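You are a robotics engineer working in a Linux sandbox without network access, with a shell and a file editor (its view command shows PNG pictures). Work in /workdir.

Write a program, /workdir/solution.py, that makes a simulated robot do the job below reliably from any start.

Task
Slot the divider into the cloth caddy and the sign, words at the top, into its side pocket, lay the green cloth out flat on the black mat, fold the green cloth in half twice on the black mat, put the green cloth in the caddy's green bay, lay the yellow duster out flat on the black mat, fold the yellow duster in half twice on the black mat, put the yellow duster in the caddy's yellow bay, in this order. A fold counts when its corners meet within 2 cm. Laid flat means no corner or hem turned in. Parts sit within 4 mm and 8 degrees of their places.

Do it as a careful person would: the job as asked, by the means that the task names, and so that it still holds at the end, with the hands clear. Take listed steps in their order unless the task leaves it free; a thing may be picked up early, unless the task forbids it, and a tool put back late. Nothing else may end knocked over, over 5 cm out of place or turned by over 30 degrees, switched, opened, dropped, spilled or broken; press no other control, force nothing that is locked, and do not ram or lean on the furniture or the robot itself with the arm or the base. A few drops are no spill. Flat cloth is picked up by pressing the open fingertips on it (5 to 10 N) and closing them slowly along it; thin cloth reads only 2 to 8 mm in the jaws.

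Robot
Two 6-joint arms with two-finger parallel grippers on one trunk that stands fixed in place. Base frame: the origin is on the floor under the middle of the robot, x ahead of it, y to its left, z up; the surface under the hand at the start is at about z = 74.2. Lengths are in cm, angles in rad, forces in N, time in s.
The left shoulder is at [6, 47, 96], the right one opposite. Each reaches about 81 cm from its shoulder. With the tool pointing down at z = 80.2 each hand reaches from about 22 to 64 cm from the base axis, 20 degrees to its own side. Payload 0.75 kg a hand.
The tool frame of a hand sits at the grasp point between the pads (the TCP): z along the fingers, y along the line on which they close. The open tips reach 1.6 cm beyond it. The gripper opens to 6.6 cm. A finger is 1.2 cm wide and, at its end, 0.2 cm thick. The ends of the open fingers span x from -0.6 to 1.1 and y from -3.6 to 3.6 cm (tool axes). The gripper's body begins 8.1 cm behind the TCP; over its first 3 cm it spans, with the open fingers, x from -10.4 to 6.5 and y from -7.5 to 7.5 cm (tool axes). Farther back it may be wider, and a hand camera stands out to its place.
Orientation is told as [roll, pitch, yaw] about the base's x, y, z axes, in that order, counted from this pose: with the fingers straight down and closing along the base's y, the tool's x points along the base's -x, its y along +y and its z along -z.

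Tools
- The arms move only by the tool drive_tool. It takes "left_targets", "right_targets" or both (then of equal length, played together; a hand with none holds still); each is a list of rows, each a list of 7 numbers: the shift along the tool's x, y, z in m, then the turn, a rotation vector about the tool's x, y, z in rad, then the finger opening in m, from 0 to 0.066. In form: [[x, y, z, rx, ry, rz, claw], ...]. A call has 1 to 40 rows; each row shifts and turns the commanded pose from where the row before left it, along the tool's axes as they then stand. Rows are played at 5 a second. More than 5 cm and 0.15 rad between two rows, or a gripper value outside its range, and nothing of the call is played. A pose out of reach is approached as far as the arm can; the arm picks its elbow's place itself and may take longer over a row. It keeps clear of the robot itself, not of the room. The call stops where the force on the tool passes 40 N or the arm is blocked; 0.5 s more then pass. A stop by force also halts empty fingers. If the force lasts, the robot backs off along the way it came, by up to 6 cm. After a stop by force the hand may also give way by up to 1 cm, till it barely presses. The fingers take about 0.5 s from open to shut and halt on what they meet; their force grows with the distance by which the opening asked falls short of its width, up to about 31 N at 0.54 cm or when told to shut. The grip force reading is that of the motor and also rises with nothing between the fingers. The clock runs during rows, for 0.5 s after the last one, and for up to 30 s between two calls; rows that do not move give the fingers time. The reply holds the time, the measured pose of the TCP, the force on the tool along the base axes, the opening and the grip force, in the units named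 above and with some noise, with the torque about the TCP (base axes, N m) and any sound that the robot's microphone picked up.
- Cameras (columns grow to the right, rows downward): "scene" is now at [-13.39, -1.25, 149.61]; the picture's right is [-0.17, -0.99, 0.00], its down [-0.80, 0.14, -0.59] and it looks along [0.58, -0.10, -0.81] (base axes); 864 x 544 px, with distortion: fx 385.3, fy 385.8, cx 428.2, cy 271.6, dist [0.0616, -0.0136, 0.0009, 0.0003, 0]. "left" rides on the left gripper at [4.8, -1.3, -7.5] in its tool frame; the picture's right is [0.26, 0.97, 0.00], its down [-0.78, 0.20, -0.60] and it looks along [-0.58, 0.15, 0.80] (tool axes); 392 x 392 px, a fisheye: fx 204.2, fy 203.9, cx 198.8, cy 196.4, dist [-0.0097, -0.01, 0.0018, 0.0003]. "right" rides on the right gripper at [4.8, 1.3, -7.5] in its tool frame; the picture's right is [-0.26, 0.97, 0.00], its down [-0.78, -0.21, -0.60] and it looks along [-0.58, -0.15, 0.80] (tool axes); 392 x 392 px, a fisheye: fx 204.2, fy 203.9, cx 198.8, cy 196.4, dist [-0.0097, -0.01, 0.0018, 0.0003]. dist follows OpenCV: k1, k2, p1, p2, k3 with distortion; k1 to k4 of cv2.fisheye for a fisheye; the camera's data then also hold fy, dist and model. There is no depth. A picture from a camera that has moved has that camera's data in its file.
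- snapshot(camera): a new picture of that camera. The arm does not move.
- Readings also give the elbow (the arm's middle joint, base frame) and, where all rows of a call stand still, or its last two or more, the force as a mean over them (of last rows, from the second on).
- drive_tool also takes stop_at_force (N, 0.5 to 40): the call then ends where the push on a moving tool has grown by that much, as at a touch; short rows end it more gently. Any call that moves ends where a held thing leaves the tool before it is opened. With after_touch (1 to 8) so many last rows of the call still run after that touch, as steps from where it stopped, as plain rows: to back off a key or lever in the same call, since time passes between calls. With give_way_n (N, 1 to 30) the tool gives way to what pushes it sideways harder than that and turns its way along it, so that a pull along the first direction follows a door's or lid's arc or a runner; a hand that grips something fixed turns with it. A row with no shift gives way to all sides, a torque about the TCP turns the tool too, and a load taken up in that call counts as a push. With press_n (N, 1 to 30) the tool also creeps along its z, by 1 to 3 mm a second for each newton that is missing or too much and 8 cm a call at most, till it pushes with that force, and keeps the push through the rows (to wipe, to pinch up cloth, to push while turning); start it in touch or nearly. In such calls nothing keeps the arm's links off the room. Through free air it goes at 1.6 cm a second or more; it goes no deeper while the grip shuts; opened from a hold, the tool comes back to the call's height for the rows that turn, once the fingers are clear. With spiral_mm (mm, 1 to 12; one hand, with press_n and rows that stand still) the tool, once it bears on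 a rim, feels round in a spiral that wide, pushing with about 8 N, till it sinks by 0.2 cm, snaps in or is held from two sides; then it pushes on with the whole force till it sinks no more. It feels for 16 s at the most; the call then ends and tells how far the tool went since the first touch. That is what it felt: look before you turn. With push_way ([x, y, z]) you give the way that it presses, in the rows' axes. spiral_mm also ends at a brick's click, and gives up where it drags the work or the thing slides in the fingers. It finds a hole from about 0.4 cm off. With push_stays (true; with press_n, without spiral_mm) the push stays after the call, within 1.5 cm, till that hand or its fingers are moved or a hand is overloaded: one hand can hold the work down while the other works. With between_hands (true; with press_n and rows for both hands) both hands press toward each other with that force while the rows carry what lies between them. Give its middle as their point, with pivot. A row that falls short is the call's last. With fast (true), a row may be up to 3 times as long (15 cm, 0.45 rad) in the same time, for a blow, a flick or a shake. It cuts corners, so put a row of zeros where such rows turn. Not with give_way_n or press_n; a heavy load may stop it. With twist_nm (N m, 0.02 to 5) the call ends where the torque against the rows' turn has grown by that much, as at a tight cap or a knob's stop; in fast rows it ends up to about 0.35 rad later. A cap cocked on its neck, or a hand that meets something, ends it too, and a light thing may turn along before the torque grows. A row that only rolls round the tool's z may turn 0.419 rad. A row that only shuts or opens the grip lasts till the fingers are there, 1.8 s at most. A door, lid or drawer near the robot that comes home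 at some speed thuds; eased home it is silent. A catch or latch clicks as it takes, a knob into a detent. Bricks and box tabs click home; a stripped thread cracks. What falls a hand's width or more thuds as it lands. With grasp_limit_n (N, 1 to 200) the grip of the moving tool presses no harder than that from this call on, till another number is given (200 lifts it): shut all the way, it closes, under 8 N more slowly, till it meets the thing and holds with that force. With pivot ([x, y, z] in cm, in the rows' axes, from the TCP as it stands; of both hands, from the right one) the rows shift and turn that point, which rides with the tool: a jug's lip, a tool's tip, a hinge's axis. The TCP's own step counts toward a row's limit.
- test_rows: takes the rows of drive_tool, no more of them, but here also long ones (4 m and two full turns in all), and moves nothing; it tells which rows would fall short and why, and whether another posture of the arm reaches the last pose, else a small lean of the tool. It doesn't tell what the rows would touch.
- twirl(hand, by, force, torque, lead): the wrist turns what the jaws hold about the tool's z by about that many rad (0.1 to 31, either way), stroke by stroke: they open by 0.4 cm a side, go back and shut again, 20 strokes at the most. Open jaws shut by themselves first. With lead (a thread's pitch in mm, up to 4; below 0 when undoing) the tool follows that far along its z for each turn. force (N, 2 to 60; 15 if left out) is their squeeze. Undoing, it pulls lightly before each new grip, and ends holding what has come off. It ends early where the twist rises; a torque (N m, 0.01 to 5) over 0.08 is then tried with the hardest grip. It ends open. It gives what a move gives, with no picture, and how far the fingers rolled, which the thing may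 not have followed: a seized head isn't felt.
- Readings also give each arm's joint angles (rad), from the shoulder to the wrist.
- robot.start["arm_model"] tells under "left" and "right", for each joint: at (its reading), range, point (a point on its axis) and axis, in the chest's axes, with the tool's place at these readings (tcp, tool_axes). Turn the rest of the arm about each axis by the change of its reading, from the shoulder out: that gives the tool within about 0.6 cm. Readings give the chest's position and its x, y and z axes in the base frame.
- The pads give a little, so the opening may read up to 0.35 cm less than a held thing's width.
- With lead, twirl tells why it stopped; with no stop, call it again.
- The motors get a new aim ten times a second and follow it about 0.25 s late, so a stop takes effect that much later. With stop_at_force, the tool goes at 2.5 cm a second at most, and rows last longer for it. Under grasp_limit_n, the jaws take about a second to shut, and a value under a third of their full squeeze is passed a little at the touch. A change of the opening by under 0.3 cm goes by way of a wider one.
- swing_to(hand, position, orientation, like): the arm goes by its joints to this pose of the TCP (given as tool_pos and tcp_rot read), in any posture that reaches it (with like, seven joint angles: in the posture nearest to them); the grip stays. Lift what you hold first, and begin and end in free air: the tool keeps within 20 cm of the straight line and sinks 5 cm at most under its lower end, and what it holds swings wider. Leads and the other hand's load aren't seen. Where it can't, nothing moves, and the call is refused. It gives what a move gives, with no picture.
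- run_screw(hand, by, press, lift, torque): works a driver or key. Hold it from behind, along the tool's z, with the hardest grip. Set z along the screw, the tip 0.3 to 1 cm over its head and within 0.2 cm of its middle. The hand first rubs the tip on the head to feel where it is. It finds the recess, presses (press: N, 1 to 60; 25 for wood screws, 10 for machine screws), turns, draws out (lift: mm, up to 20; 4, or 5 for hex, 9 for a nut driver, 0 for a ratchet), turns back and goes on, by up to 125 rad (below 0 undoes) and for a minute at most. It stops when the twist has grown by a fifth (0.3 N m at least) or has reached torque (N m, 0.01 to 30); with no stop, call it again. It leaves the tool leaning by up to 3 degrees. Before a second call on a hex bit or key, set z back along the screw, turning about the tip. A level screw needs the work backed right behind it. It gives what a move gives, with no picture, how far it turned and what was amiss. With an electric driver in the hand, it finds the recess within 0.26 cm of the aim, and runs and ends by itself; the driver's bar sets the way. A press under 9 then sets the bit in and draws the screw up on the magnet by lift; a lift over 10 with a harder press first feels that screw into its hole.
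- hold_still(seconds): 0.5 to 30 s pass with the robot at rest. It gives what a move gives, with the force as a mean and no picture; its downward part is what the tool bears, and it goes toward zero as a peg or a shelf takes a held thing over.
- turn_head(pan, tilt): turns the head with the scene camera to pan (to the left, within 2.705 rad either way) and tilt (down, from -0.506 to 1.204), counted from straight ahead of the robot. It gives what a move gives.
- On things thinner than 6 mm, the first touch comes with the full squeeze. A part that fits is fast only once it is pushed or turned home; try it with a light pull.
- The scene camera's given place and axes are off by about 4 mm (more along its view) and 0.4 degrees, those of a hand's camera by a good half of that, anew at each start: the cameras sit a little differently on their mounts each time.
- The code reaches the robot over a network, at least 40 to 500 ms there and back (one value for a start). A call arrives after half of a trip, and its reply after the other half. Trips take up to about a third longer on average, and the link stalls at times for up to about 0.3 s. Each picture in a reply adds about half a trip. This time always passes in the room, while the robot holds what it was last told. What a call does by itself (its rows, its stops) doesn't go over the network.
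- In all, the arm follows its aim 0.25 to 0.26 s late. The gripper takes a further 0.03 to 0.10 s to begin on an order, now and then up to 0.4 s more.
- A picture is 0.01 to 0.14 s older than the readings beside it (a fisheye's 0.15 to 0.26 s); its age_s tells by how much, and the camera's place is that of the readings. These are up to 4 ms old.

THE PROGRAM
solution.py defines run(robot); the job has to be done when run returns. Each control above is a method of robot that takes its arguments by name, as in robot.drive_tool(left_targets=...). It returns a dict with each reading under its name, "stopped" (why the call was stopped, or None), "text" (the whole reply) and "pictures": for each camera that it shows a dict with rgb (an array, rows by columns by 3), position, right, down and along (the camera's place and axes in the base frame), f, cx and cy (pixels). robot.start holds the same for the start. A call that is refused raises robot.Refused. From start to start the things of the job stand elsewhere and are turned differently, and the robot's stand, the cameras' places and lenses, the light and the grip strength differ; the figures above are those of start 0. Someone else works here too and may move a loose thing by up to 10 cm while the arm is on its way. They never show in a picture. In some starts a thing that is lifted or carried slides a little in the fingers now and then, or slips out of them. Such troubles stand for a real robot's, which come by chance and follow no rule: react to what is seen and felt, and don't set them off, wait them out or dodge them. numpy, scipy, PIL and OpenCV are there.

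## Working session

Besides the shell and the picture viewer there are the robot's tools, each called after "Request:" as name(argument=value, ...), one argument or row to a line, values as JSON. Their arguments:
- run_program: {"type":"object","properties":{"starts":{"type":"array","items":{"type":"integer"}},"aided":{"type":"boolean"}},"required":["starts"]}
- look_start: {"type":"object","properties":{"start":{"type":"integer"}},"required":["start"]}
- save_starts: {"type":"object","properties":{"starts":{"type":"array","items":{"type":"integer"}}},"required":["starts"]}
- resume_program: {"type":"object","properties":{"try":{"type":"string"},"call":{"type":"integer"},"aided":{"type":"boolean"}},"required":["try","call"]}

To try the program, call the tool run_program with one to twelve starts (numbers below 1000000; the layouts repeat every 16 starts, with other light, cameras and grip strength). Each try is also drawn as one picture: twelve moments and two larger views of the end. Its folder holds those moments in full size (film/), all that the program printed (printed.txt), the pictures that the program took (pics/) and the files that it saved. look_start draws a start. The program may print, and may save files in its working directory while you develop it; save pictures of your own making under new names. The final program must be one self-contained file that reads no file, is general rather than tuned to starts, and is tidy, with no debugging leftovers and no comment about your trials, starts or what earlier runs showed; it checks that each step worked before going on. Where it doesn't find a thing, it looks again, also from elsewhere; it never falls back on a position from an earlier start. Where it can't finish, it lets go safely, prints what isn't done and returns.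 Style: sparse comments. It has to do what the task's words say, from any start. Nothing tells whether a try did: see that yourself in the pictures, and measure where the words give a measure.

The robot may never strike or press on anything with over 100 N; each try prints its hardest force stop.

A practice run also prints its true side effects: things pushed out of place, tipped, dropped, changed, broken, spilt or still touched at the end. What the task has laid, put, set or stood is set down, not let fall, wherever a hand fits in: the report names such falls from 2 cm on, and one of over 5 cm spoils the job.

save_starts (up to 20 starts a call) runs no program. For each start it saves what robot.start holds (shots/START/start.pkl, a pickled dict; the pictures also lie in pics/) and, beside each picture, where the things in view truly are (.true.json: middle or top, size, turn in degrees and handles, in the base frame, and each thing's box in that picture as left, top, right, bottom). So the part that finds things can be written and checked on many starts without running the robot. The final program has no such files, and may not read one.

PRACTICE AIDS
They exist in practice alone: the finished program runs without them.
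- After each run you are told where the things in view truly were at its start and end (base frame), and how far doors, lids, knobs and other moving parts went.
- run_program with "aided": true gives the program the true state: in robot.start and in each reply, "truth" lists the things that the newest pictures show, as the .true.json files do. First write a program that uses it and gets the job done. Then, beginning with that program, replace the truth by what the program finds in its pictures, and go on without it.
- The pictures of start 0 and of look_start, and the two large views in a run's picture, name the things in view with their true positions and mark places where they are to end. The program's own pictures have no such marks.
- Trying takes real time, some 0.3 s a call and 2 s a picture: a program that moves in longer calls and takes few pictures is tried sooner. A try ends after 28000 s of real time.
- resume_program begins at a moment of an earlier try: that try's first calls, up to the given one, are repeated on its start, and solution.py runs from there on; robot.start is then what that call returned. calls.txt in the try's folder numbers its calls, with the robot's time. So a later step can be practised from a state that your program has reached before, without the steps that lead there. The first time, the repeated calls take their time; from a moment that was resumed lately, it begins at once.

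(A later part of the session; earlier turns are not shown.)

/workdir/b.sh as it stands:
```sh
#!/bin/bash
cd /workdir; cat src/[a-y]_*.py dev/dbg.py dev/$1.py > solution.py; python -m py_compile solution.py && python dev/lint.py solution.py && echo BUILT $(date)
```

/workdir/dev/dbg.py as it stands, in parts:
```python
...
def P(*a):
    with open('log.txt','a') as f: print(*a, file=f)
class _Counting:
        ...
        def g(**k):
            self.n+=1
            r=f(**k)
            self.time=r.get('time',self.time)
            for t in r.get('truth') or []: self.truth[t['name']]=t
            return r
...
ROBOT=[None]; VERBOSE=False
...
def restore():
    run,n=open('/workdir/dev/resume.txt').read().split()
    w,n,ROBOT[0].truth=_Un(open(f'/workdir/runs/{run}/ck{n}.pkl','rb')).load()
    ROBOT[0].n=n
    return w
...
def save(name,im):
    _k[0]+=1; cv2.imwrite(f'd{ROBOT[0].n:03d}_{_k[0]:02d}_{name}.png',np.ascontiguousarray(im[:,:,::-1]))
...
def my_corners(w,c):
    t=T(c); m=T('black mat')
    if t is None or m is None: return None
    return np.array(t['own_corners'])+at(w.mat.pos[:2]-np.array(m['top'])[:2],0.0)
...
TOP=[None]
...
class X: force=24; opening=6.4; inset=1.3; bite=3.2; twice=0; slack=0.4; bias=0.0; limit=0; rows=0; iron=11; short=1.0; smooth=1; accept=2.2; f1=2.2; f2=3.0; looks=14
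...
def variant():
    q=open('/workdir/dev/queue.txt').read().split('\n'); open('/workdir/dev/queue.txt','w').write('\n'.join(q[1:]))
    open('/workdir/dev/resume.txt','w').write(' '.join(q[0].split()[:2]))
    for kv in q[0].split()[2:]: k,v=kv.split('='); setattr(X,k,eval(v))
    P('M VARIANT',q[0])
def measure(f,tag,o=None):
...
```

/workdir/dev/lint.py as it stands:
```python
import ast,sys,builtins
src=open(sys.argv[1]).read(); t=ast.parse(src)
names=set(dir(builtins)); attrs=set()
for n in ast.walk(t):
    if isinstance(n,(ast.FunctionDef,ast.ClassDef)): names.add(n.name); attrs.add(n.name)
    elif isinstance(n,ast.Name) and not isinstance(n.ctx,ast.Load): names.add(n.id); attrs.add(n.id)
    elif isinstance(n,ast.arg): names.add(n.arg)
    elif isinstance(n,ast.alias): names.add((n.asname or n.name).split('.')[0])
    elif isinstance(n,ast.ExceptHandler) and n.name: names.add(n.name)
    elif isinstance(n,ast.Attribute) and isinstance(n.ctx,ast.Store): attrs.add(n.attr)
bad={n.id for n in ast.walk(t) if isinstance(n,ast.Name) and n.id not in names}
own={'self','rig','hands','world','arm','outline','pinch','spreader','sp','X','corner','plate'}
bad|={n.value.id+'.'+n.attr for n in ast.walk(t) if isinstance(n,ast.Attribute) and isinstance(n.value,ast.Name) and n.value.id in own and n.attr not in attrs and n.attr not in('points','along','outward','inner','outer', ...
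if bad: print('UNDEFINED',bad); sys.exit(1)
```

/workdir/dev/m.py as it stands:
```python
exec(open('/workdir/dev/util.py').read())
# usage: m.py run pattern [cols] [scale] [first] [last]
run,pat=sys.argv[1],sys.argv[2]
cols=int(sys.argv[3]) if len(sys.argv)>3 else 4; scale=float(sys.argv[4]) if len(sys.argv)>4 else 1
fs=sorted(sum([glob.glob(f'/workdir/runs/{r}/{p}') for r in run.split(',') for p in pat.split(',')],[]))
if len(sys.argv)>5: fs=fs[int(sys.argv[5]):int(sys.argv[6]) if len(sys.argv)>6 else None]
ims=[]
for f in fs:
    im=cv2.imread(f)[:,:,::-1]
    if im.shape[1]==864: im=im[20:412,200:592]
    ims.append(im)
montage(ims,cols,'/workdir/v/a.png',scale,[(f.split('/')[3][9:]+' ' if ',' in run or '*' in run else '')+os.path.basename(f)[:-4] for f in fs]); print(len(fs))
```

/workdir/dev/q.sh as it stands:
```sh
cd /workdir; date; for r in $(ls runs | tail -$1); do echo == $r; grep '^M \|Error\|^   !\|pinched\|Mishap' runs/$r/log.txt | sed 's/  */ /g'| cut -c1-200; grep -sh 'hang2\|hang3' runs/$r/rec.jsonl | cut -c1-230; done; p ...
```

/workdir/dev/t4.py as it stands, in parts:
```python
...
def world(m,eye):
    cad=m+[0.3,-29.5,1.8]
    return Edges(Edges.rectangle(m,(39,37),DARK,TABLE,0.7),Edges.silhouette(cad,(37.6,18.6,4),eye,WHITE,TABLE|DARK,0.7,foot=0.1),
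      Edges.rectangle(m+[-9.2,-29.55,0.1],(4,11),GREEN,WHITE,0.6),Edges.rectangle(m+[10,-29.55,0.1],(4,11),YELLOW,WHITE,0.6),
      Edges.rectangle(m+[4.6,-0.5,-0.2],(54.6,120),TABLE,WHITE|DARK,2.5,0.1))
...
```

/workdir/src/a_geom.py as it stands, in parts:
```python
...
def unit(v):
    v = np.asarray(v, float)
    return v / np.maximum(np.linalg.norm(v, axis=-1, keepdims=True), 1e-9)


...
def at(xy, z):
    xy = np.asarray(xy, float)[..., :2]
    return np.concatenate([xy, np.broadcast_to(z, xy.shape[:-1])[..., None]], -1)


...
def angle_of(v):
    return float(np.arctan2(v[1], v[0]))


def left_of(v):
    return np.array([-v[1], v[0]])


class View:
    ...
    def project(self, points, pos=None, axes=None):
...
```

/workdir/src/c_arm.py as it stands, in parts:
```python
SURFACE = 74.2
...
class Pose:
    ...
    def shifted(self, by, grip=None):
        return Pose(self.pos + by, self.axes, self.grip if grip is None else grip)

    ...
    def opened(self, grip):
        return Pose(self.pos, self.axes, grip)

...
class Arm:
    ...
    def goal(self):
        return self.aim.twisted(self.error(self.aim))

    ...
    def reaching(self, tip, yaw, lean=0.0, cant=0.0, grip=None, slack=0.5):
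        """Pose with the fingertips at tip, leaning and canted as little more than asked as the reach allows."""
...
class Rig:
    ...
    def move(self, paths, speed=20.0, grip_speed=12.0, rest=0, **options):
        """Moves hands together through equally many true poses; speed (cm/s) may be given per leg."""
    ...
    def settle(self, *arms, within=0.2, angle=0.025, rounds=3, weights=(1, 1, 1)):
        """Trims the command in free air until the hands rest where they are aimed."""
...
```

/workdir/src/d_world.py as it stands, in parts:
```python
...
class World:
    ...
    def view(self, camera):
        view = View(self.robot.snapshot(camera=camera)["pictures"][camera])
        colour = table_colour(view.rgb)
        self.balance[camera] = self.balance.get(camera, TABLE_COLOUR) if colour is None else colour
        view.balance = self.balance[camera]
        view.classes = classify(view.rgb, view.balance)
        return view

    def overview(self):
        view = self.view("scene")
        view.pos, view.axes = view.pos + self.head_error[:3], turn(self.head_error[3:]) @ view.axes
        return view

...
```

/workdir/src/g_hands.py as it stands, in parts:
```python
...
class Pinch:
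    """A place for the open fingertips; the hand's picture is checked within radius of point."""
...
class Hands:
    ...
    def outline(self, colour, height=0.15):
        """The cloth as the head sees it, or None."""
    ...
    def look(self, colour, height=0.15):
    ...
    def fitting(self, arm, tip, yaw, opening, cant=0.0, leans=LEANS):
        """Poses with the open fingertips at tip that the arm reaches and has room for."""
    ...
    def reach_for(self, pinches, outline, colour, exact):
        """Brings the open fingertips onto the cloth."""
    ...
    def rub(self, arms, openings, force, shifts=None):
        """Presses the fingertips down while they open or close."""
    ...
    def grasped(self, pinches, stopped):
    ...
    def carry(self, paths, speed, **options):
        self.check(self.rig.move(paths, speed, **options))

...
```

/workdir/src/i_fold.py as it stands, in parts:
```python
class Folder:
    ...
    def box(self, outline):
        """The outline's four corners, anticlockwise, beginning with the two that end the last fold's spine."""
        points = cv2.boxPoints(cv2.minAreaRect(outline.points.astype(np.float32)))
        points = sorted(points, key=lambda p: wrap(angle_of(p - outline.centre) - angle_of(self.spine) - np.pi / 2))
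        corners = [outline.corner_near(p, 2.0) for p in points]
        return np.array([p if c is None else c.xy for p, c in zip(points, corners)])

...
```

Request:
resume_program(
  try="034_start60",
  call=329,
  aided=true,
)

```text
start 60: the program ran to its end; ended at 658 s after 32 calls; force stops 0; side effects: wipes yellow is still touched; picture: runs/059_start60/film.png
truly, at the start (base frame, cm): red divider middle [54.9, -1.1, 76.7], turned -95.0 degrees; white sign middle [53.3, -18.8, 77.7], turned -119.0 degrees; green cloth middle [38.3, 17.8, 76.9], its own corners [[44.6, 23.9, 74.6], [36.1, 20.5, 74.3], [30.8, 12.3, 74.5], [44.4, 26.4, 77.9]], 19% lying open; black mat top [47.7, -6.5, 74.2], turned -90.0 degrees; caddy's green bay top [38.4, -36.0, 74.4], turned -90.0 degrees; yellow duster middle [56.7, 24.0, 75.5], its own corners [[58.2, 31.0, 74.1], [60.7, 20.0, 74.1], [59.5, 19.0, 77.2], [52.7, 35.1, 74.2]], 31% lying open; caddy's yellow bay top [57.6, -36.0, 74.4], turned -90.0 degrees; cloth caddy middle [48.0, -37.0, 76.0], turned -90.0 degrees
truly, at the end (base frame, cm): red divider middle [48.0, -35.9, 76.9], turned -90.0 degrees; white sign middle [48.1, -46.3, 77.9], turned -180.0 degrees; green cloth middle [38.2, -35.4, 75.6], its own corners [[30.3, -29.3, 75.9], [33.1, -27.3, 75.1], [33.6, -27.6, 74.7], [31.9, -29.3, 74.7]], 29% lying open; caddy's green bay top [38.4, -36.0, 74.4], turned -90.0 degrees; yellow duster middle [40.6, -3.4, 75.1], its own corners [[34.8, -17.6, 74.3], [34.3, -15.3, 75.2], [35.1, 8.3, 81.4], [34.7, 8.8, 74.3]], 49% lying open; caddy's yellow bay top [57.6, -36.0, 74.4], turned -90.0 degrees; cloth caddy middle [48.0, -37.0, 76.0], turned -90.0 degrees
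```

```bash
cd /workdir && bash dev/q.sh 2 'd*_[su][0-9p][lr].png' 10 0.6
```

```text
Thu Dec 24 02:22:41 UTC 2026
== 058_start68
M VARIANT 036_start68 200
M rim left -0.24999999999999828
M rim right -0.4499999999999998
M down [('l', [-1.5, -0.0], 5.0, [[0.4, 0.3], [0.1, 1.0]]), ('r', [-1.5, 0.3], 4.95, [[0.4, 0.3], [0.2, 0.9]])]
M slide [('l', [-0.7, 0.1], 5.0, [[0.4, 0.3], [0.1, 1.0]]), ('r', [-1.3, 0.2], 5.22, [[0.4, 0.3], [0.2, 0.9]])]
M F [array([-10.5, 20.4, 10.9]), array([-22. , -14.2, 22.8])] dict_values([2.1, 2.1])
 ! 213 341.4 ['stopped in row 5 (right hand): the force on the tool passed its limit at 42 N (the readings are from after the stop) (hand on the other arm); the commanded pose is now the measured one'
M slide [('l', [-0.2, 0.3], 5.0, [[0.4, 0.3], [0.1, 1.0]]), ('r', [-1.0, 0.5], 5.3, [[0.4, 0.3], [0.2, 0.9]])]
M F [array([ 1. , -1.8, 0. ]), array([1.3, 0.3, 0.6])] dict_values([3.4, 4.0])
M slide [('l', [1.7, 0.4], 5.0, [[2.4, 0.3], [1.8, 1.2]]), ('r', [2.9, 0.3], 5.0, [[3.7, 0.3], [2.9, 0.9]])]
M F [array([-3.5, 6.9, 2.1]), array([-3.1, -2.2, 2.9])] dict_values([4.2, 5.6])
M s1 [('l', [1.0, 1.1], 5.0, [[0.7, 0.3], [1.0, 1.9]]), ('r', [0.9, 0.9], 5.0, [[1.0, 0.3], [0.7, 1.5]])]
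M s2 [('l', [1.7, 2.0], 5.0, [[0.7, 0.3], [1.6, 3.1]]), ('r', [1.7, 1.8], 5.0, [[1.7, 1.3], [1.6, 4.0]])]
M s3 [('l', [1.9, 2.4], 0.25, [[0.7, 0.3], [1.3, 3.5]]), ('r', [1.6, 1.8], 0.65, [[1.8, 1.2], [0.2, 4.6]])]
M up [('l', [1.7, 5.9], 0.25, [[-0.0, 0.3], [1.1, 7.1]]), ('r', [1.5, 5.8], 0.65, [[1.7, 5.1], [0.1, 8.5]])]
== 059_start60
M VARIANT 034_start60 329
M rim left -0.550000000000003
M rim right -0.04999999999999785
M down [('l', [-1.4, 0.2], 4.96, [[0.4, 0.1], [0.1, 1.0]]), ('r', [-0.8, 1.0], 5.04, [[0.1, 0.1], [-0.4, 0.5]])]
M slide [('l', [-0.4, 0.3], 5.01, [[0.4, 0.1], [0.1, 1.0]]), ('r', [-0.2, 1.3], 5.04, [[0.1, 0.1], [-0.4, 0.5]])]
M F [array([-5.9, 14.6, -3.6]), array([ -0.4, -12.2, 8.2])] dict_values([2.0, 1.4])
M slide [('l', [0.6, 0.4], 5.01, [[1.0, 0.3], [0.5, 0.8]]), ('r', [0.8, 1.3], 5.04, [[0.2, 0.1], [-0.1, 0.8]])]
M F [array([-7.6, 14.5, -4.1]), array([ 0.6, -11.3, 8.5])] dict_values([3.0, 2.2])
M s1 [('l', [1.2, 0.5], 5.01, [[1.4, 0.3], [1.1, 1.1]]), ('r', [1.7, 1.3], 5.04, [[-0.0, 0.2], [0.4, 1.1]])]
M s2 [('l', [2.0, 1.3], 5.01, [[0.9, 0.1], [1.5, 2.0]]), ('r', [2.5, 2.3], 5.04, [[-0.0, 0.1], [-0.2, 1.1]])]
M s3 [('l', [2.3, 2.0], 0.21, [[0.8, 0.2], [1.3, 3.6]]), ('r', [3.1, 2.7], 0.0, [[-0.0, 0.1], [-0.2, 1.1]])]
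M up [('l', [2.0, 5.5], 0.21, [[0.6, 0.1], [1.0, 7.2]]), ('r', [2.7, 6.3], 0.0, [[-0.0, 0.1], [-0.5, 1.1]])]
20
```

View /workdir/v/a.png

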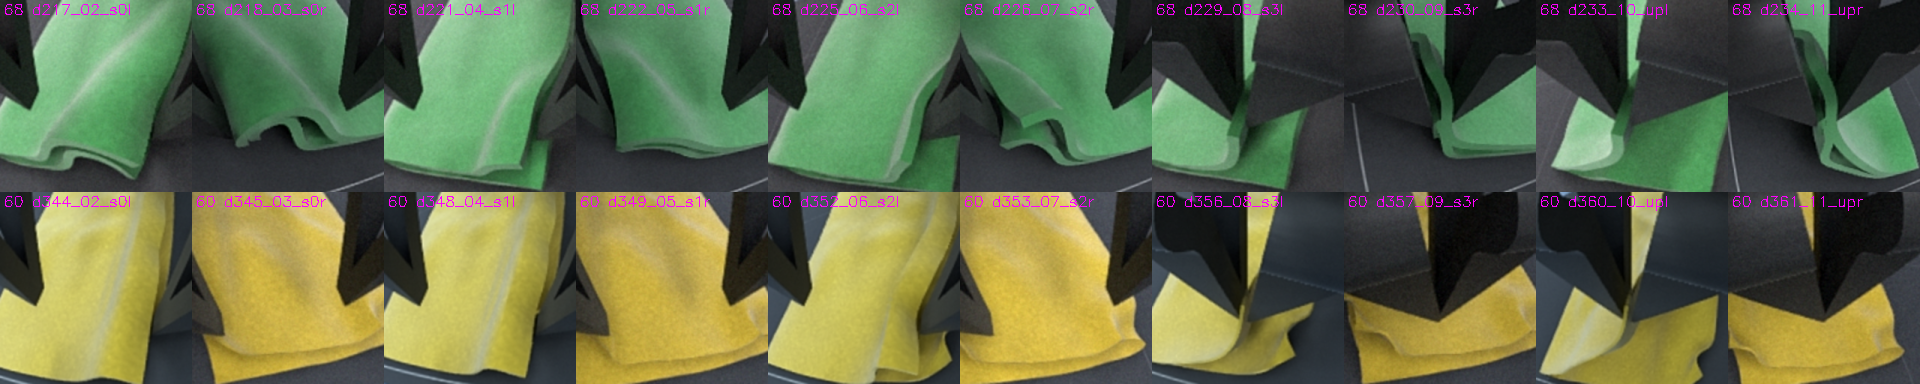

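```bash
cd /workdir && cat > dev/p_o.py <<'E'
X.b=2.7; X.g=4.0; X.c0=0.0; X.force=10; X.inset=7; X.c1=0.3; X.anchor=1; X.over=0.5; X.drag=4; X.apex=9; X.z=1.5; X.lean=0.1
def zs(f,tag):
    f.world.overview(); f.world.last=None; c=my_corners(f.world,f.colour); a=f.rig.right
    P('M  ',tag,ROBOT[0].n,'w',a.width,np.round(c[f.order]-[0,0,74.2],1).tolist(),'tip',np.round(a.pose.tip-[0,0,74.2],1).tolist()); return c[f.order]
def shot(f,arm,tag):
    v=f.world.view(arm.name); c=v.project(arm.read.tip).astype(int); save('s_'+tag,cv2.resize(v.rgb[c[1]-150:c[1]+130,c[0]-140:c[0]+140][::-1,::-1],(320,320),interpolation=cv2.INTER_CUBIC))
def head(f,tag):
    v=f.world.overview(); f.world.last=None; c=v.project(np.array([38,-6,76.])).astype(int); save('s_'+tag,cv2.resize(v.rgb[c[1]-100:c[1]+70,c[0]-85:c[0]+85],(320,320),interpolation=cv2.INTER_CUBIC))
def fold_o(self,outline):
    hands,rig=self.hands,self.rig; t=self.thickness; arm=rig.right
    c=my_corners(self.world,self.colour); k=np.argsort(-c[:,1]); self.order=sorted(k[:2],key=lambda i:c[i,2])+sorted(k[2:],key=lambda i:-c[i,2])
    corners=self.box(outline); inward=unit(corners[2]-corners[3]); inward*=np.sign(inward[1]); along=-left_of(inward)
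    rim=outline.rim(corners[3 if corners[3][1]<corners[2][1] else 2]+X.inset*along,inward)
    tip=at(rim+(X.b-X.g/2)*inward,SURFACE)
    pose=next(hands.fitting(arm,tip,angle_of(along),X.g,X.c0))[1]; p=Pinch(arm,pose,rim,9,along)
    c0=zs(self,'start')
    hands.reach_for([p],outline,self.colour,True); shot(self,arm,'touch')
    hands.grasped([p],hands.rub([arm],np.r_[np.linspace(X.g,0,int(2*X.g)+2),0,0],X.force,{arm:at(-inward,0.0)*X.anchor/2})); shot(self,arm,'nip'); zs(self,'nip')
    yaw=angle_of(along); here=arm.goal.tip[:2]
    def P_(xy,z,cant,lean=X.lean): return arm.reaching(at(xy,SURFACE+z),yaw,lean,cant,0.0)
    hands.carry({arm:[P_(here,5,0.2),P_(here-inward*(X.drag+0.5),6,0.3)]},8,rest=1); head(self,'drag'); c=zs(self,'drag')
    here=arm.goal.tip[:2]; end=c[:2,:2].mean(0)+X.inset*along-inward*(X.b-X.over)
    way=end-here
    hands.carry({arm:[P_(here+s*way,z*X.apex,cant) for s,z,cant in ((0.2,0.85,0.2),(0.45,1,0),(0.7,0.9,-X.c1))]},12,rest=1); head(self,'top'); zs(self,'top')
    hands.carry({arm:[P_(here+0.9*way,0.55*X.apex,-X.c1),P_(end,X.z+3*t+0.5,-X.c1),P_(end,X.z+3*t,-X.c1)]},10,rest=1); rig.settle(arm); shot(self,arm,'over'); head(self,'over'); zs(self,'over')
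    hands.held.clear(); g=arm.goal; y=g.axes[:,1]*np.sign(g.axes[:2,1]@inward)
    o=g.opened(3.0).shifted(at(inward,0.0)*1.0); rig.move({arm:o},8,grip_speed=5); shot(self,arm,'open'); zs(self,'open')
    rig.move({arm:o.shifted(-5*g.axes[:,2],4.5)},8); shot(self,arm,'up'); zs(self,'up')
@guarded
def run(robot):
    variant(); f=restore(); TOP[0]=f; h=f.hands; colour=f.colour
    o=h.look(colour,0.15+f.thickness); measure(f,'f1',o)
    fold_o(f,o)
    o=h.look(colour,0.15+2*f.thickness); measure(f,'f2',o); head(f,'end')
E
printf '036_start68 200 drag=4\n034_start60 329 drag=7\n' > dev/queue.txt; ./b.sh p_o
```

```text
BUILT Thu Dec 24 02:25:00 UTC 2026
```

Request:
resume_program(
  try="036_start68",
  call=200,
  aided=true,
)

```text
start 68: the program ran to its end; ended at 327 s after 1 calls; force stops 0; side effects: none; picture: runs/060_start68/film.png
truly, at the start (base frame, cm): red divider middle [50.3, -5.5, 76.7], turned -102.0 degrees; white sign middle [47.7, -19.6, 77.7], turned -121.0 degrees; green cloth middle [38.2, 26.6, 76.8], its own corners [[44.0, 34.7, 75.1], [35.5, 30.0, 74.3], [30.8, 21.4, 74.3], [45.0, 33.8, 75.9]], 20% lying open; black mat top [47.7, -6.5, 74.2], turned -90.0 degrees; caddy's green bay top [38.4, -36.0, 74.4], turned -90.0 degrees; yellow duster middle [56.7, 24.0, 75.5], its own corners [[58.2, 31.0, 74.1], [60.7, 19.9, 74.1], [59.5, 19.0, 77.2], [52.8, 35.1, 74.2]], 31% lying open; caddy's yellow bay top [57.6, -36.0, 74.4], turned -90.0 degrees; cloth caddy middle [48.0, -37.0, 76.0], turned -90.0 degrees
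truly, at the end (base frame, cm): red divider middle [48.1, -36.1, 76.9], turned -90.0 degrees; white sign middle [48.0, -46.5, 77.9], turned -180.0 degrees; green cloth middle [37.6, -8.2, 74.8], its own corners [[31.1, -21.9, 75.1], [32.0, 5.5, 75.2], [32.3, 5.8, 74.5], [31.3, -21.8, 74.5]], 51% lying open; black mat top [47.7, -6.5, 74.2], turned -90.0 degrees; caddy's green bay top [38.4, -36.1, 74.4], turned -90.0 degrees; yellow duster middle [56.7, 24.0, 75.5], its own corners [[58.2, 31.0, 74.1], [60.7, 19.9, 74.1], [59.5, 19.0, 77.2], [52.8, 35.1, 74.2]], 31% lying open; caddy's yellow bay top [57.6, -36.1, 74.4], turned -90.0 degrees; cloth caddy middle [48.0, -37.1, 76.0], turned -90.0 degrees
CRASH
```

Request:
resume_program(
  try="034_start60",
  call=329,
  aided=true,
)

```text
start 60: the program ran to its end; ended at 667 s after 36 calls; force stops 0; side effects: none; picture: runs/061_start60/film.png
truly, at the start (base frame, cm): red divider middle [54.9, -1.1, 76.7], turned -95.0 degrees; white sign middle [53.3, -18.8, 77.7], turned -119.0 degrees; green cloth middle [38.3, 17.8, 76.9], its own corners [[44.6, 23.9, 74.6], [36.1, 20.5, 74.3], [30.8, 12.3, 74.5], [44.4, 26.4, 77.9]], 19% lying open; black mat top [47.7, -6.5, 74.2], turned -90.0 degrees; caddy's green bay top [38.4, -36.0, 74.4], turned -90.0 degrees; yellow duster middle [56.7, 24.0, 75.5], its own corners [[58.2, 31.0, 74.1], [60.7, 20.0, 74.1], [59.5, 19.0, 77.2], [52.7, 35.1, 74.2]], 31% lying open; caddy's yellow bay top [57.6, -36.0, 74.4], turned -90.0 degrees; cloth caddy middle [48.0, -37.0, 76.0], turned -90.0 degrees
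truly, at the end (base frame, cm): red divider middle [48.0, -35.9, 76.9], turned -90.0 degrees; white sign middle [48.1, -46.3, 77.9], turned -180.0 degrees; green cloth middle [38.2, -35.4, 75.6], its own corners [[30.3, -29.3, 75.9], [33.1, -27.3, 75.1], [33.6, -27.6, 74.7], [31.9, -29.3, 74.7]], 29% lying open; black mat top [47.7, -6.5, 74.2], turned -90.0 degrees; caddy's green bay top [38.4, -36.0, 74.4], turned -90.0 degrees; yellow duster middle [40.5, -6.3, 75.1], its own corners [[30.4, -9.3, 74.3], [40.7, -3.0, 74.8], [35.3, 1.9, 75.1], [36.3, 2.1, 74.3]], 31% lying open; caddy's yellow bay top [57.6, -36.0, 74.4], turned -90.0 degrees; cloth caddy middle [48.0, -37.0, 76.0], turned -90.0 degrees
```

```bash
cd /workdir && bash dev/q.sh 2 'd*_s_*.png' 6 0.9
```

```text
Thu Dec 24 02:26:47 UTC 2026
== 060_start68
M VARIANT 036_start68 200 drag=4
M g f1 201 t326 WORST 0.8 [-0.3 -0.3 0.7] [-0.2 -0.1 0.6] box [15.2 28.1] at [-16. -1.6]
== 061_start60
M VARIANT 034_start60 329 drag=7
M y f1 330 t632 WORST 1.9 [-0.3 1.1 0.9] [-0.5 1.8 0.4] box [14.2 28.1] at [-13.2 2.9]
M start 331 w 4.49 [[34.4, 8.9, 0.1], [34.1, 10.0, 1.0], [34.3, -16.2, 0.5], [34.8, -18.0, 0.1]] tip [36.8, -36.1, 18.9]
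 pinched right 0.53 at [ 42.08 -17.89] [0.07 0.85 0.26] [-3.6 -6.8 14.1] 648.3
M nip 345 w 0.17 [[34.4, 8.0, 0.1], [34.1, 9.0, 0.9], [34.6, -17.1, 1.3], [34.9, -18.7, 0.1]] tip [42.1, -16.6, 2.6]
M drag 348 w 0.15 [[36.2, 1.9, 0.1], [35.2, 1.7, 0.8], [35.6, -25.2, 2.6], [31.0, -23.4, 0.1]] tip [42.1, -24.0, 6.0]
M top 351 w 0.14 [[36.2, 1.9, 0.1], [35.2, 1.7, 0.8], [38.9, -5.0, 3.1], [30.2, -13.8, 0.1]] tip [42.3, -7.6, 7.8]
M over 356 w 0.15 [[36.2, 2.0, 0.1], [35.2, 1.7, 0.9], [40.7, -3.2, 0.6], [30.4, -9.6, 0.1]] tip [42.7, -0.5, 1.9]
M open 359 w 2.97 [[36.2, 1.9, 0.1], [35.2, 1.7, 0.9], [40.6, -3.2, 0.6], [30.3, -9.5, 0.1]] tip [42.7, 0.5, 1.9]
M up 362 w 4.52 [[36.2, 1.9, 0.1], [35.2, 1.7, 0.9], [40.6, -3.2, 0.6], [30.3, -9.5, 0.1]] tip [41.6, 0.9, 6.1]
M y f2 364 t666 XY 12.8 3d 12.8 [ 5.9 11.4 0. ] [10.3 6.3 0.5] [ 4.9 11.2 0.8] box [17.6 17.9] at [-12. 4.4]
9
```

View /workdir/v/a.png

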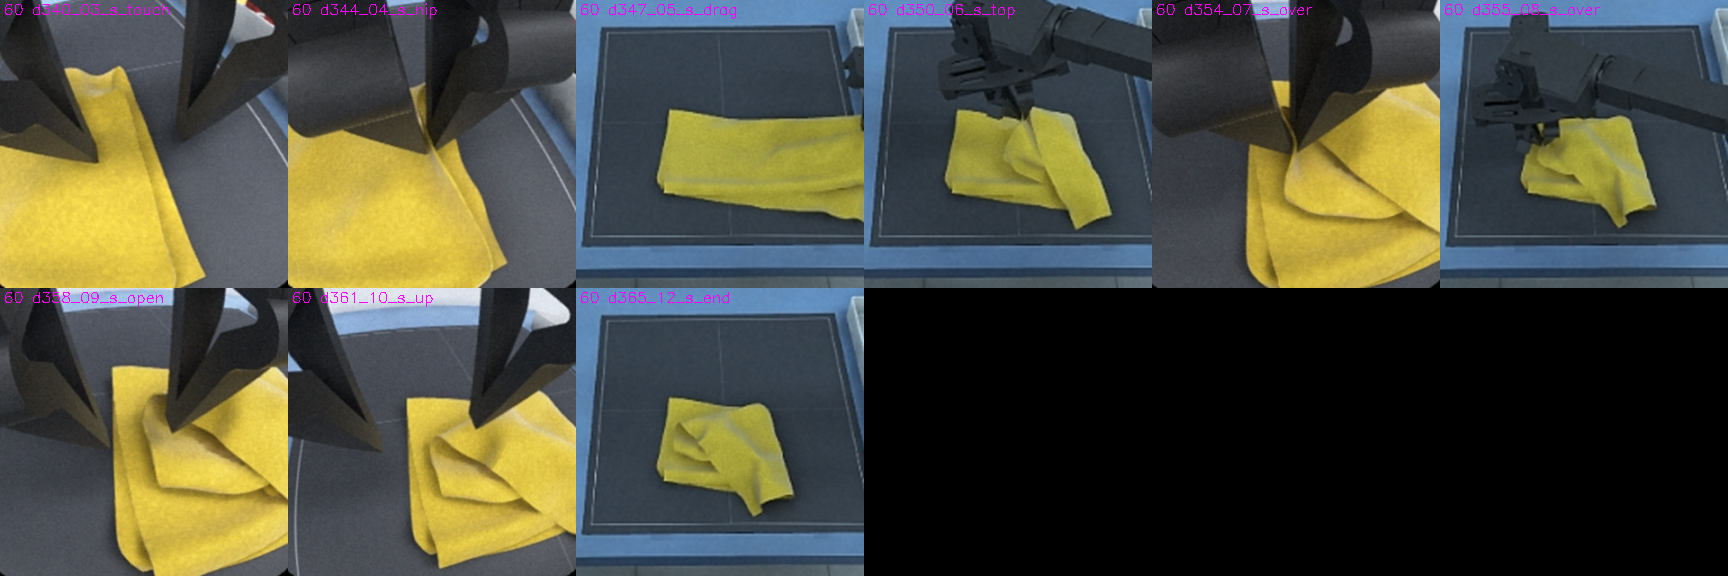

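```bash
cd /workdir; ls; wc -l src/*; cat src/c_arm.py
```

```text
__pycache__
b.sh
dev
pics
runs
shots
solution.py
src
start0
v
   106 src/a_geom.py
   130 src/b_edges.py
   316 src/c_arm.py
   248 src/d_world.py
   314 src/e_plates.py
    93 src/f_outline.py
   321 src/g_hands.py
   226 src/h_spread.py
   201 src/i_fold.py
  1955 total


SURFACE = 74.2
TIP = 1.6
OPEN = 6.6
ROW_TIME = 0.2
TRIM_LIMIT = np.array([3.0] * 3 + [0.15] * 3)


class Pose:
    """A rigid frame; for a hand also the finger opening and how hard it is to press down."""

    def __init__(self, pos, axes=np.eye(3), grip=None, push=0.0):
        self.pos, self.axes, self.grip, self.push = np.array(pos, float), np.array(axes, float), grip, push

    def __matmul__(self, other):
        if isinstance(other, Pose):
            return Pose(self.pos + self.axes @ other.pos, self.axes @ other.axes)
        return np.asarray(other, float) @ self.axes.T + self.pos

    def inverse(self):
        return Pose(-self.pos @ self.axes, self.axes.T)

    def shifted(self, by, grip=None):
        return Pose(self.pos + by, self.axes, self.grip if grip is None else grip)

    def raised(self, by, grip=None):
        return self.shifted(UP * by, grip)

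    def opened(self, grip):
        return Pose(self.pos, self.axes, grip)

    def twisted(self, twist):
        return Pose(self.pos + twist[:3], turn(twist[3:]) @ self.axes, self.grip)

    def twist_to(self, other):
        return np.r_[other.pos - self.pos, turn_of(other.axes @ self.axes.T)]

    @property
    def yaw(self):
        return angle_of(self.axes[:, 0])

    @property
    def facing(self):
        """Heading of a hand."""
        return angle_of(-left_of(self.axes[:, 1]))

    @property
    def tip(self):
        return self.pos + TIP * self.axes[:, 2]


def level(xy, z, yaw):
    return Pose(at(xy, z), turn(UP * yaw))


def hand_axes(yaw, lean=0.0, cant=0.0):
    """Fingers down and closing across the heading yaw; they lean towards that heading and cant to its left."""
    return turn(UP * yaw) @ turn([cant, 0, 0]) @ turn([0, -lean, 0]) @ POINT_DOWN


def tips_at(tip, axes, grip=None):
    return Pose(tip - TIP * axes[:, 2], axes, grip)


class Arm:
    """One arm: its reach, its command, and how its true pose differs from the read one."""

    SPREAD = np.r_[[0.04] * 6, [0.5, 0.5, 0.15], [0.2] * 3, [0.004] * 3]
    LOOSENESS = np.diag([0.08] * 3 + [0.003] * 3) ** 2
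    FRICTION = np.array([4.0, 10.0, 5.5, 1.0, 1.0, 5.0]) / 1000
    STIFFNESS = np.array([2.4, 2.4, 2.7, 1.1, 1.1, 1.1]) * 1e4

    def __init__(self, name, start):
        self.name = name
        model = start["arm_model"][name]
        points = np.array(model["point"]) + start["chest position"]
        self.shoulder = points[1]
        self.side = np.sign(self.shoulder[1])
        self.upper, self.fore = norm(points[3] - points[1]), norm(points[5] - points[3])
        self.hand = norm(np.array(model["tcp"]) + start["chest position"] - points[5])
        self.information, self.evidence = np.diag(self.SPREAD ** -2), np.zeros(len(self.SPREAD))
        self.offsets = self.evidence.copy()
        self.update(start)
        self.aim = self.sent = self.read.opened(min(self.width, OPEN))
        self.trim, self.lead = np.zeros(6), np.zeros(6)

    def update(self, reply):
        axes = Rotation.from_euler("xyz", reply[self.name + "_tcp_rot"]).as_matrix() @ POINT_DOWN
        self.read = Pose(reply[self.name + "_tool_pos"], axes)
        self.width = reply[self.name + "_grip_width"]
        self.force = np.array(reply.get(self.name + "_mean force", reply[self.name + "_force"]))

    def links(self, pose):
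        wrist = pose.pos - self.hand * pose.axes[:, 2]
        span = wrist - self.shoulder
        out, far = unit(at(span, 0.0)), norm(span)
        rise = np.arcsin(span[2] / far) + np.arccos(
            np.clip((self.upper ** 2 + far ** 2 - self.fore ** 2) / (2 * self.upper * far), -1, 1))
        return out, rise, self.shoulder + self.upper * (np.cos(rise) * out + np.sin(rise) * UP), wrist

    def roll(self, pose):
        """Angle of the last joint."""
        _, _, elbow, wrist = self.links(pose)
        hinge = unit(np.cross(wrist - elbow, pose.axes[:, 2]))
        return float(np.arctan2(hinge @ pose.axes[:, 0], hinge @ pose.axes[:, 1]))

    def slack(self, pose):
        """How far, in cm, the pose lies inside the arm's comfortable range."""
        out, rise, elbow, wrist = self.links(pose)
        fore, z = unit(wrist - elbow), pose.axes[:, 2]
        bend, hinge = np.arccos(np.clip(fore @ z, -1, 1)), unit(np.cross(fore, z))
        span = norm(wrist - self.shoulder)
        return float(min(self.upper + self.fore - 0.6 - span, span - 16, 12 * (rise - 0.19), 12 * (bend - 0.25),
                         12 * (2.1 - bend), 8 * (2.8 - abs(self.roll(pose))), 8 * (hinge @ np.cross(UP, out) - 0.2)))

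    def error_basis(self, pose):
        """Twists of the tool (first nine) and its camera (all) per unit of each unknown offset."""
        out, _, elbow, wrist = self.links(pose)
        across, fore, z = np.cross(UP, out), unit(wrist - elbow), pose.axes[:, 2]
        joints = ((UP, self.shoulder), (across, self.shoulder), (across, elbow), (fore, wrist),
                  (unit(np.cross(fore, z)), wrist), (z, wrist))
        lens = pose @ [4.8, -1.3 * self.side, -7.5]
        turns = [np.r_[np.cross(a, pose.pos - p), a] for a, p in joints + tuple((a, lens) for a in pose.axes.T)]
        shifts = [np.r_[a, 0, 0, 0] for a in (*np.eye(3), *pose.axes.T)]
        return np.array(turns[:6] + shifts + turns[6:]).T

    def error(self, read):
        return self.error_basis(read)[:, :9] @ self.offsets[:9]

    def learn(self, twist, covariance):
        basis, weight = self.error_basis(self.read), np.linalg.inv(covariance + self.LOOSENESS)
        self.information = self.information + basis.T @ weight @ basis
        self.evidence = self.evidence + basis.T @ weight @ twist
        self.offsets = np.linalg.solve(self.information, self.evidence)

    def to_read(self, pose):
        guess = pose.twisted(-self.error(pose))
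        return pose.twisted(-self.error(guess))

    @property
    def pose(self):
        return self.read.twisted(self.error(self.read))

    @property
    def goal(self):
        return self.aim.twisted(self.error(self.aim))

    def reaches(self, *poses, slack=0.0):
        error = self.error(poses[0]) if self.slack(poses[0]) > -6 else np.zeros(6)
        return all(self.slack(p.twisted(-error)) >= slack for p in poses)

    def reaching(self, tip, yaw, lean=0.0, cant=0.0, grip=None, slack=0.5):
        """Pose with the fingertips at tip, leaning and canted as little more than asked as the reach allows."""
        low = tip[2] < SURFACE + 5
        options = [(abs(l - lean) + 1.6 * abs(c - cant) + (l - lean) ** 2, l, c)
                   for l in lean + np.arange(-0.5, 1.3, 0.05) for c in cant + np.arange(-0.7, 0.75, 0.1)
                   if np.hypot(l, c) < (0.7 if low else 1.35)]
        error, best = self.error(tips_at(tip, hand_axes(yaw, lean, cant))), (-np.inf, None)
        for _, l, c in sorted(options):
            pose = tips_at(tip, hand_axes(yaw, l, c), grip)
            room = self.slack(pose.twisted(-error))
            if room >= slack:
                return pose
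            best = max(best, (room, pose), key=lambda b: b[0])
        return best[1]

    def bearing(self, point):
        return angle_of(np.asarray(point)[:2] - self.shoulder[:2])

    def between(self, a, b, share):
        """Pose on the way from a to b, turning the way that the last joint allows."""
        turning = wrap(angle_of(b.axes[:, 1]) - angle_of(a.axes[:, 1]))
        if abs(turning) > 1.0 and min(-a.axes[2, 2], -b.axes[2, 2]) > 0.4:
            expected = self.roll(a) - self.roll(b) + wrap(self.bearing(b.pos) - self.bearing(a.pos))
            turning = expected + wrap(turning - expected)
        rest = turn_of(turn(-UP * turning) @ b.axes @ a.axes.T)
        return Pose(a.pos + share * (b.pos - a.pos), turn(UP * turning * share) @ turn(rest * share) @ a.axes,
                    a.grip + share * (b.grip - a.grip)), abs(turning) + norm(rest)

    def overcome(self, twist, pose):
        """Leads each joint's command by its friction, the way that it is to move."""
        jacobian = self.error_basis(pose)[:, :6]
        if pose.push:
            # the joints are wound up so that the fingertips press straight down and do not skid
            self.lead = np.zeros(6)
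            return jacobian @ (jacobian[2] * -pose.push / self.STIFFNESS)
        step = np.linalg.solve(jacobian, twist)
        self.lead = np.clip(self.lead + 5 * np.sign(step) * np.maximum(np.abs(step) - 3e-4, 0), -self.FRICTION, self.FRICTION)
        return jacobian @ self.lead

    def row_to(self, pose):
        command = pose.twisted(self.trim + self.overcome(self.aim.twist_to(pose), pose))
        shift, spin = (command.pos - self.sent.pos) @ self.sent.axes, turn_of(self.sent.axes.T @ command.axes)
        shift, spin = shift * min(1.0, 4.95 / max(norm(shift), 1e-9)), spin * min(1.0, 0.148 / max(norm(spin), 1e-9))
        self.aim, self.sent = pose, self.sent @ Pose(shift, turn(spin))
        return [float(v) for v in (*(shift / 100), *spin, np.clip(pose.grip, 0, OPEN) / 100)]

    def resume(self, sent):
        self.sent, self.aim = sent, self.read.opened(self.aim.grip)

    def body(self, grip):
        """Points on the outside of the hand, in the tool's frame."""
        fingers = [[x, side * (grip / 2 + y), z] for side in (-1, 1) for z, wide, thick in
                   ((TIP, 0.6, 0.2), (0, 0.8, 1.0), (-1.5, 1.0, 1.8), (-3, 1.3, 3.2), (-4.5, 1.8, 4.2), (-6.5, 2.0, 4.2))
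                   for x in (-wide, wide) for y in (0, thick)]
        rail = [[x, y, z] for x in (-3.5, 3.5) for y in np.linspace(-7.5, 7.5, 7) for z in (-8.1, -11.5)]
        camera = [[x, y - 1.3 * self.side, z] for x in (3.5, 6.5) for y in (-1.4, 1.4) for z in (-6.4, -9)]
        bracket = [[x, y, z] for x in (-7, -10.6) for y in (-3, 0, 3) for z in (-8.1, -11, -14)]
        wrist = [[x, y, z] for x in (-3, 3) for y in (-3.5, 3.5) for z in (-15, -19, -23)]
        return np.array(fingers + rail + camera + bracket + wrist)


class Rig:
    """Moves both arms in true coordinates."""

    def __init__(self, robot):
        self.robot = robot
        self.left, self.right = Arm("left", robot.start), Arm("right", robot.start)
        self.arms = (self.left, self.right)
        self.reply = robot.start

    def other(self, arm):
        return self.right if arm is self.left else self.left

    def note(self, reply):
        self.reply = reply
        for arm in self.arms:
            arm.update(reply)

    def play(self, paths, **options):
        """Plays lists of read poses as rows; gives the reason if it was stopped."""
        first, count, skip = 0, max(len(p) for p in paths.values()), 0
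        while first < count:
            rows, trails = {}, {}
            for arm, path in paths.items():
                rows[arm.name + "_targets"], trails[arm] = [], [(arm.sent, arm.aim)]
                for pose in path[first:first + 40]:
                    rows[arm.name + "_targets"].append(arm.row_to(pose))
                    trails[arm].append((arm.sent, arm.aim))
            self.note(self.robot.drive_tool(**rows, **options))
            stopped, played = self.reply["stopped"], min(count - first, 40)
            short = re.findall(r"(\w+) hand out of reach.*?row (\d+)", self.reply["text"])
            ends = re.findall(r"row (\d+)", stopped or "")[:1] or [number for _, number in short]
            row = min([played] + [max(int(number), 1) for number in ends])
            for arm, trail in trails.items():
                arm.sent, arm.aim = trail[row]
                if stopped and "row's line" in stopped:
                    way = unit(arm.sent.pos - trail[row - 1][0].pos)
                    arm.resume(arm.sent.shifted(way * ((arm.read.pos - arm.sent.pos) @ way)))
                elif stopped or arm.name in dict(short):
                    arm.resume(arm.read)
                elif "press_n" in options:
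                    way = arm.sent.axes @ options["push_way"]
                    arm.resume(arm.sent.shifted(way * ((arm.read.pos - arm.sent.pos) @ way + 0.4)))
            if stopped:
                return stopped
            # a row that falls short ends the call; the rest of the way is taken up a little farther on
            skip += row < played
            first = min(first + row + skip, count - 1) if row < played else first + row
        return None

    def press(self, paths, force, **options):
        """Plays the paths while the hands press down."""
        way = unit(sum(-UP @ arm.sent.axes for arm in paths))
        return self.play(paths, press_n=force, push_way=[float(v) for v in way], **options)

    def move(self, paths, speed=20.0, grip_speed=12.0, rest=0, **options):
        """Moves hands together through equally many true poses; speed (cm/s) may be given per leg."""
        paths = {arm: [p] if isinstance(p, Pose) else list(p) for arm, p in paths.items()}
        legs = max(len(p) for p in paths.values())
        steps = {arm: [arm.aim] for arm in paths}
        for leg, pace in enumerate(np.broadcast_to(speed, legs)):
            ends, count = {}, 1
            for arm, path in paths.items():
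                a, b = steps[arm][-1], arm.to_read(path[min(leg, len(path) - 1)])
                ends[arm] = a, b.opened(a.grip if b.grip is None else b.grip)
                count = max(count, norm(b.pos - a.pos) / (pace * ROW_TIME), arm.between(*ends[arm], 0)[1] / 0.13,
                            abs(ends[arm][1].grip - a.grip) / (grip_speed * ROW_TIME))
            count = int(np.ceil(count))
            for arm, (a, b) in ends.items():
                steps[arm] += [arm.between(a, b, k / count)[0] for k in range(1, count + 1)]
        return self.play({arm: s[1:] + [s[-1]] * rest for arm, s in steps.items()}, **options)

    def settle(self, *arms, within=0.2, angle=0.025, rounds=3, weights=(1, 1, 1)):
        """Trims the command in free air until the hands rest where they are aimed."""
        for _ in range(rounds):
            paths = {}
            for arm in arms:
                miss = arm.read.twist_to(arm.aim)
                if norm(miss[:3] * weights) > within or norm(miss[3:]) > angle:
                    miss *= min(0.8, 1.5 / max(norm(miss[:3]), 1e-6), 0.1 / max(norm(miss[3:]), 1e-6))
                    arm.trim = np.clip(arm.trim + miss, -TRIM_LIMIT, TRIM_LIMIT)
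                    arm.overcome(miss, arm.aim)
                    paths[arm] = [arm.aim] * 2
            if not paths or self.play(paths):
                break

    def grip(self, openings, speed=12.0, rest=1, **options):
        count = max(int(np.ceil(abs(o - arm.aim.grip) / (speed * ROW_TIME))) for arm, o in openings.items())
        return self.play({arm: [arm.aim.opened(g) for g in np.r_[np.linspace(arm.aim.grip, o, count + 1)[1:], [o] * rest]]
                          for arm, o in openings.items()}, **options)

    def parked(self, arm):
        return Pose(at(arm.shoulder + [21, -3 * arm.side, 0], SURFACE + 28), hand_axes(0.0), OPEN)

    def park(self, *arms):
        paths = {}
        for arm in arms or self.arms:
            here, home = arm.goal, self.parked(arm)
            if norm(here.pos - home.pos) > 3:
                inward = unit(at(arm.shoulder - here.pos, 0.0))
                rise = max(SURFACE + 16 - here.pos[2], 0.0)
                paths[arm] = [here.raised(rise / 2), here.shifted(UP * rise + inward * rise / 3), home]
        if paths:
            self.move(paths, 22)
```

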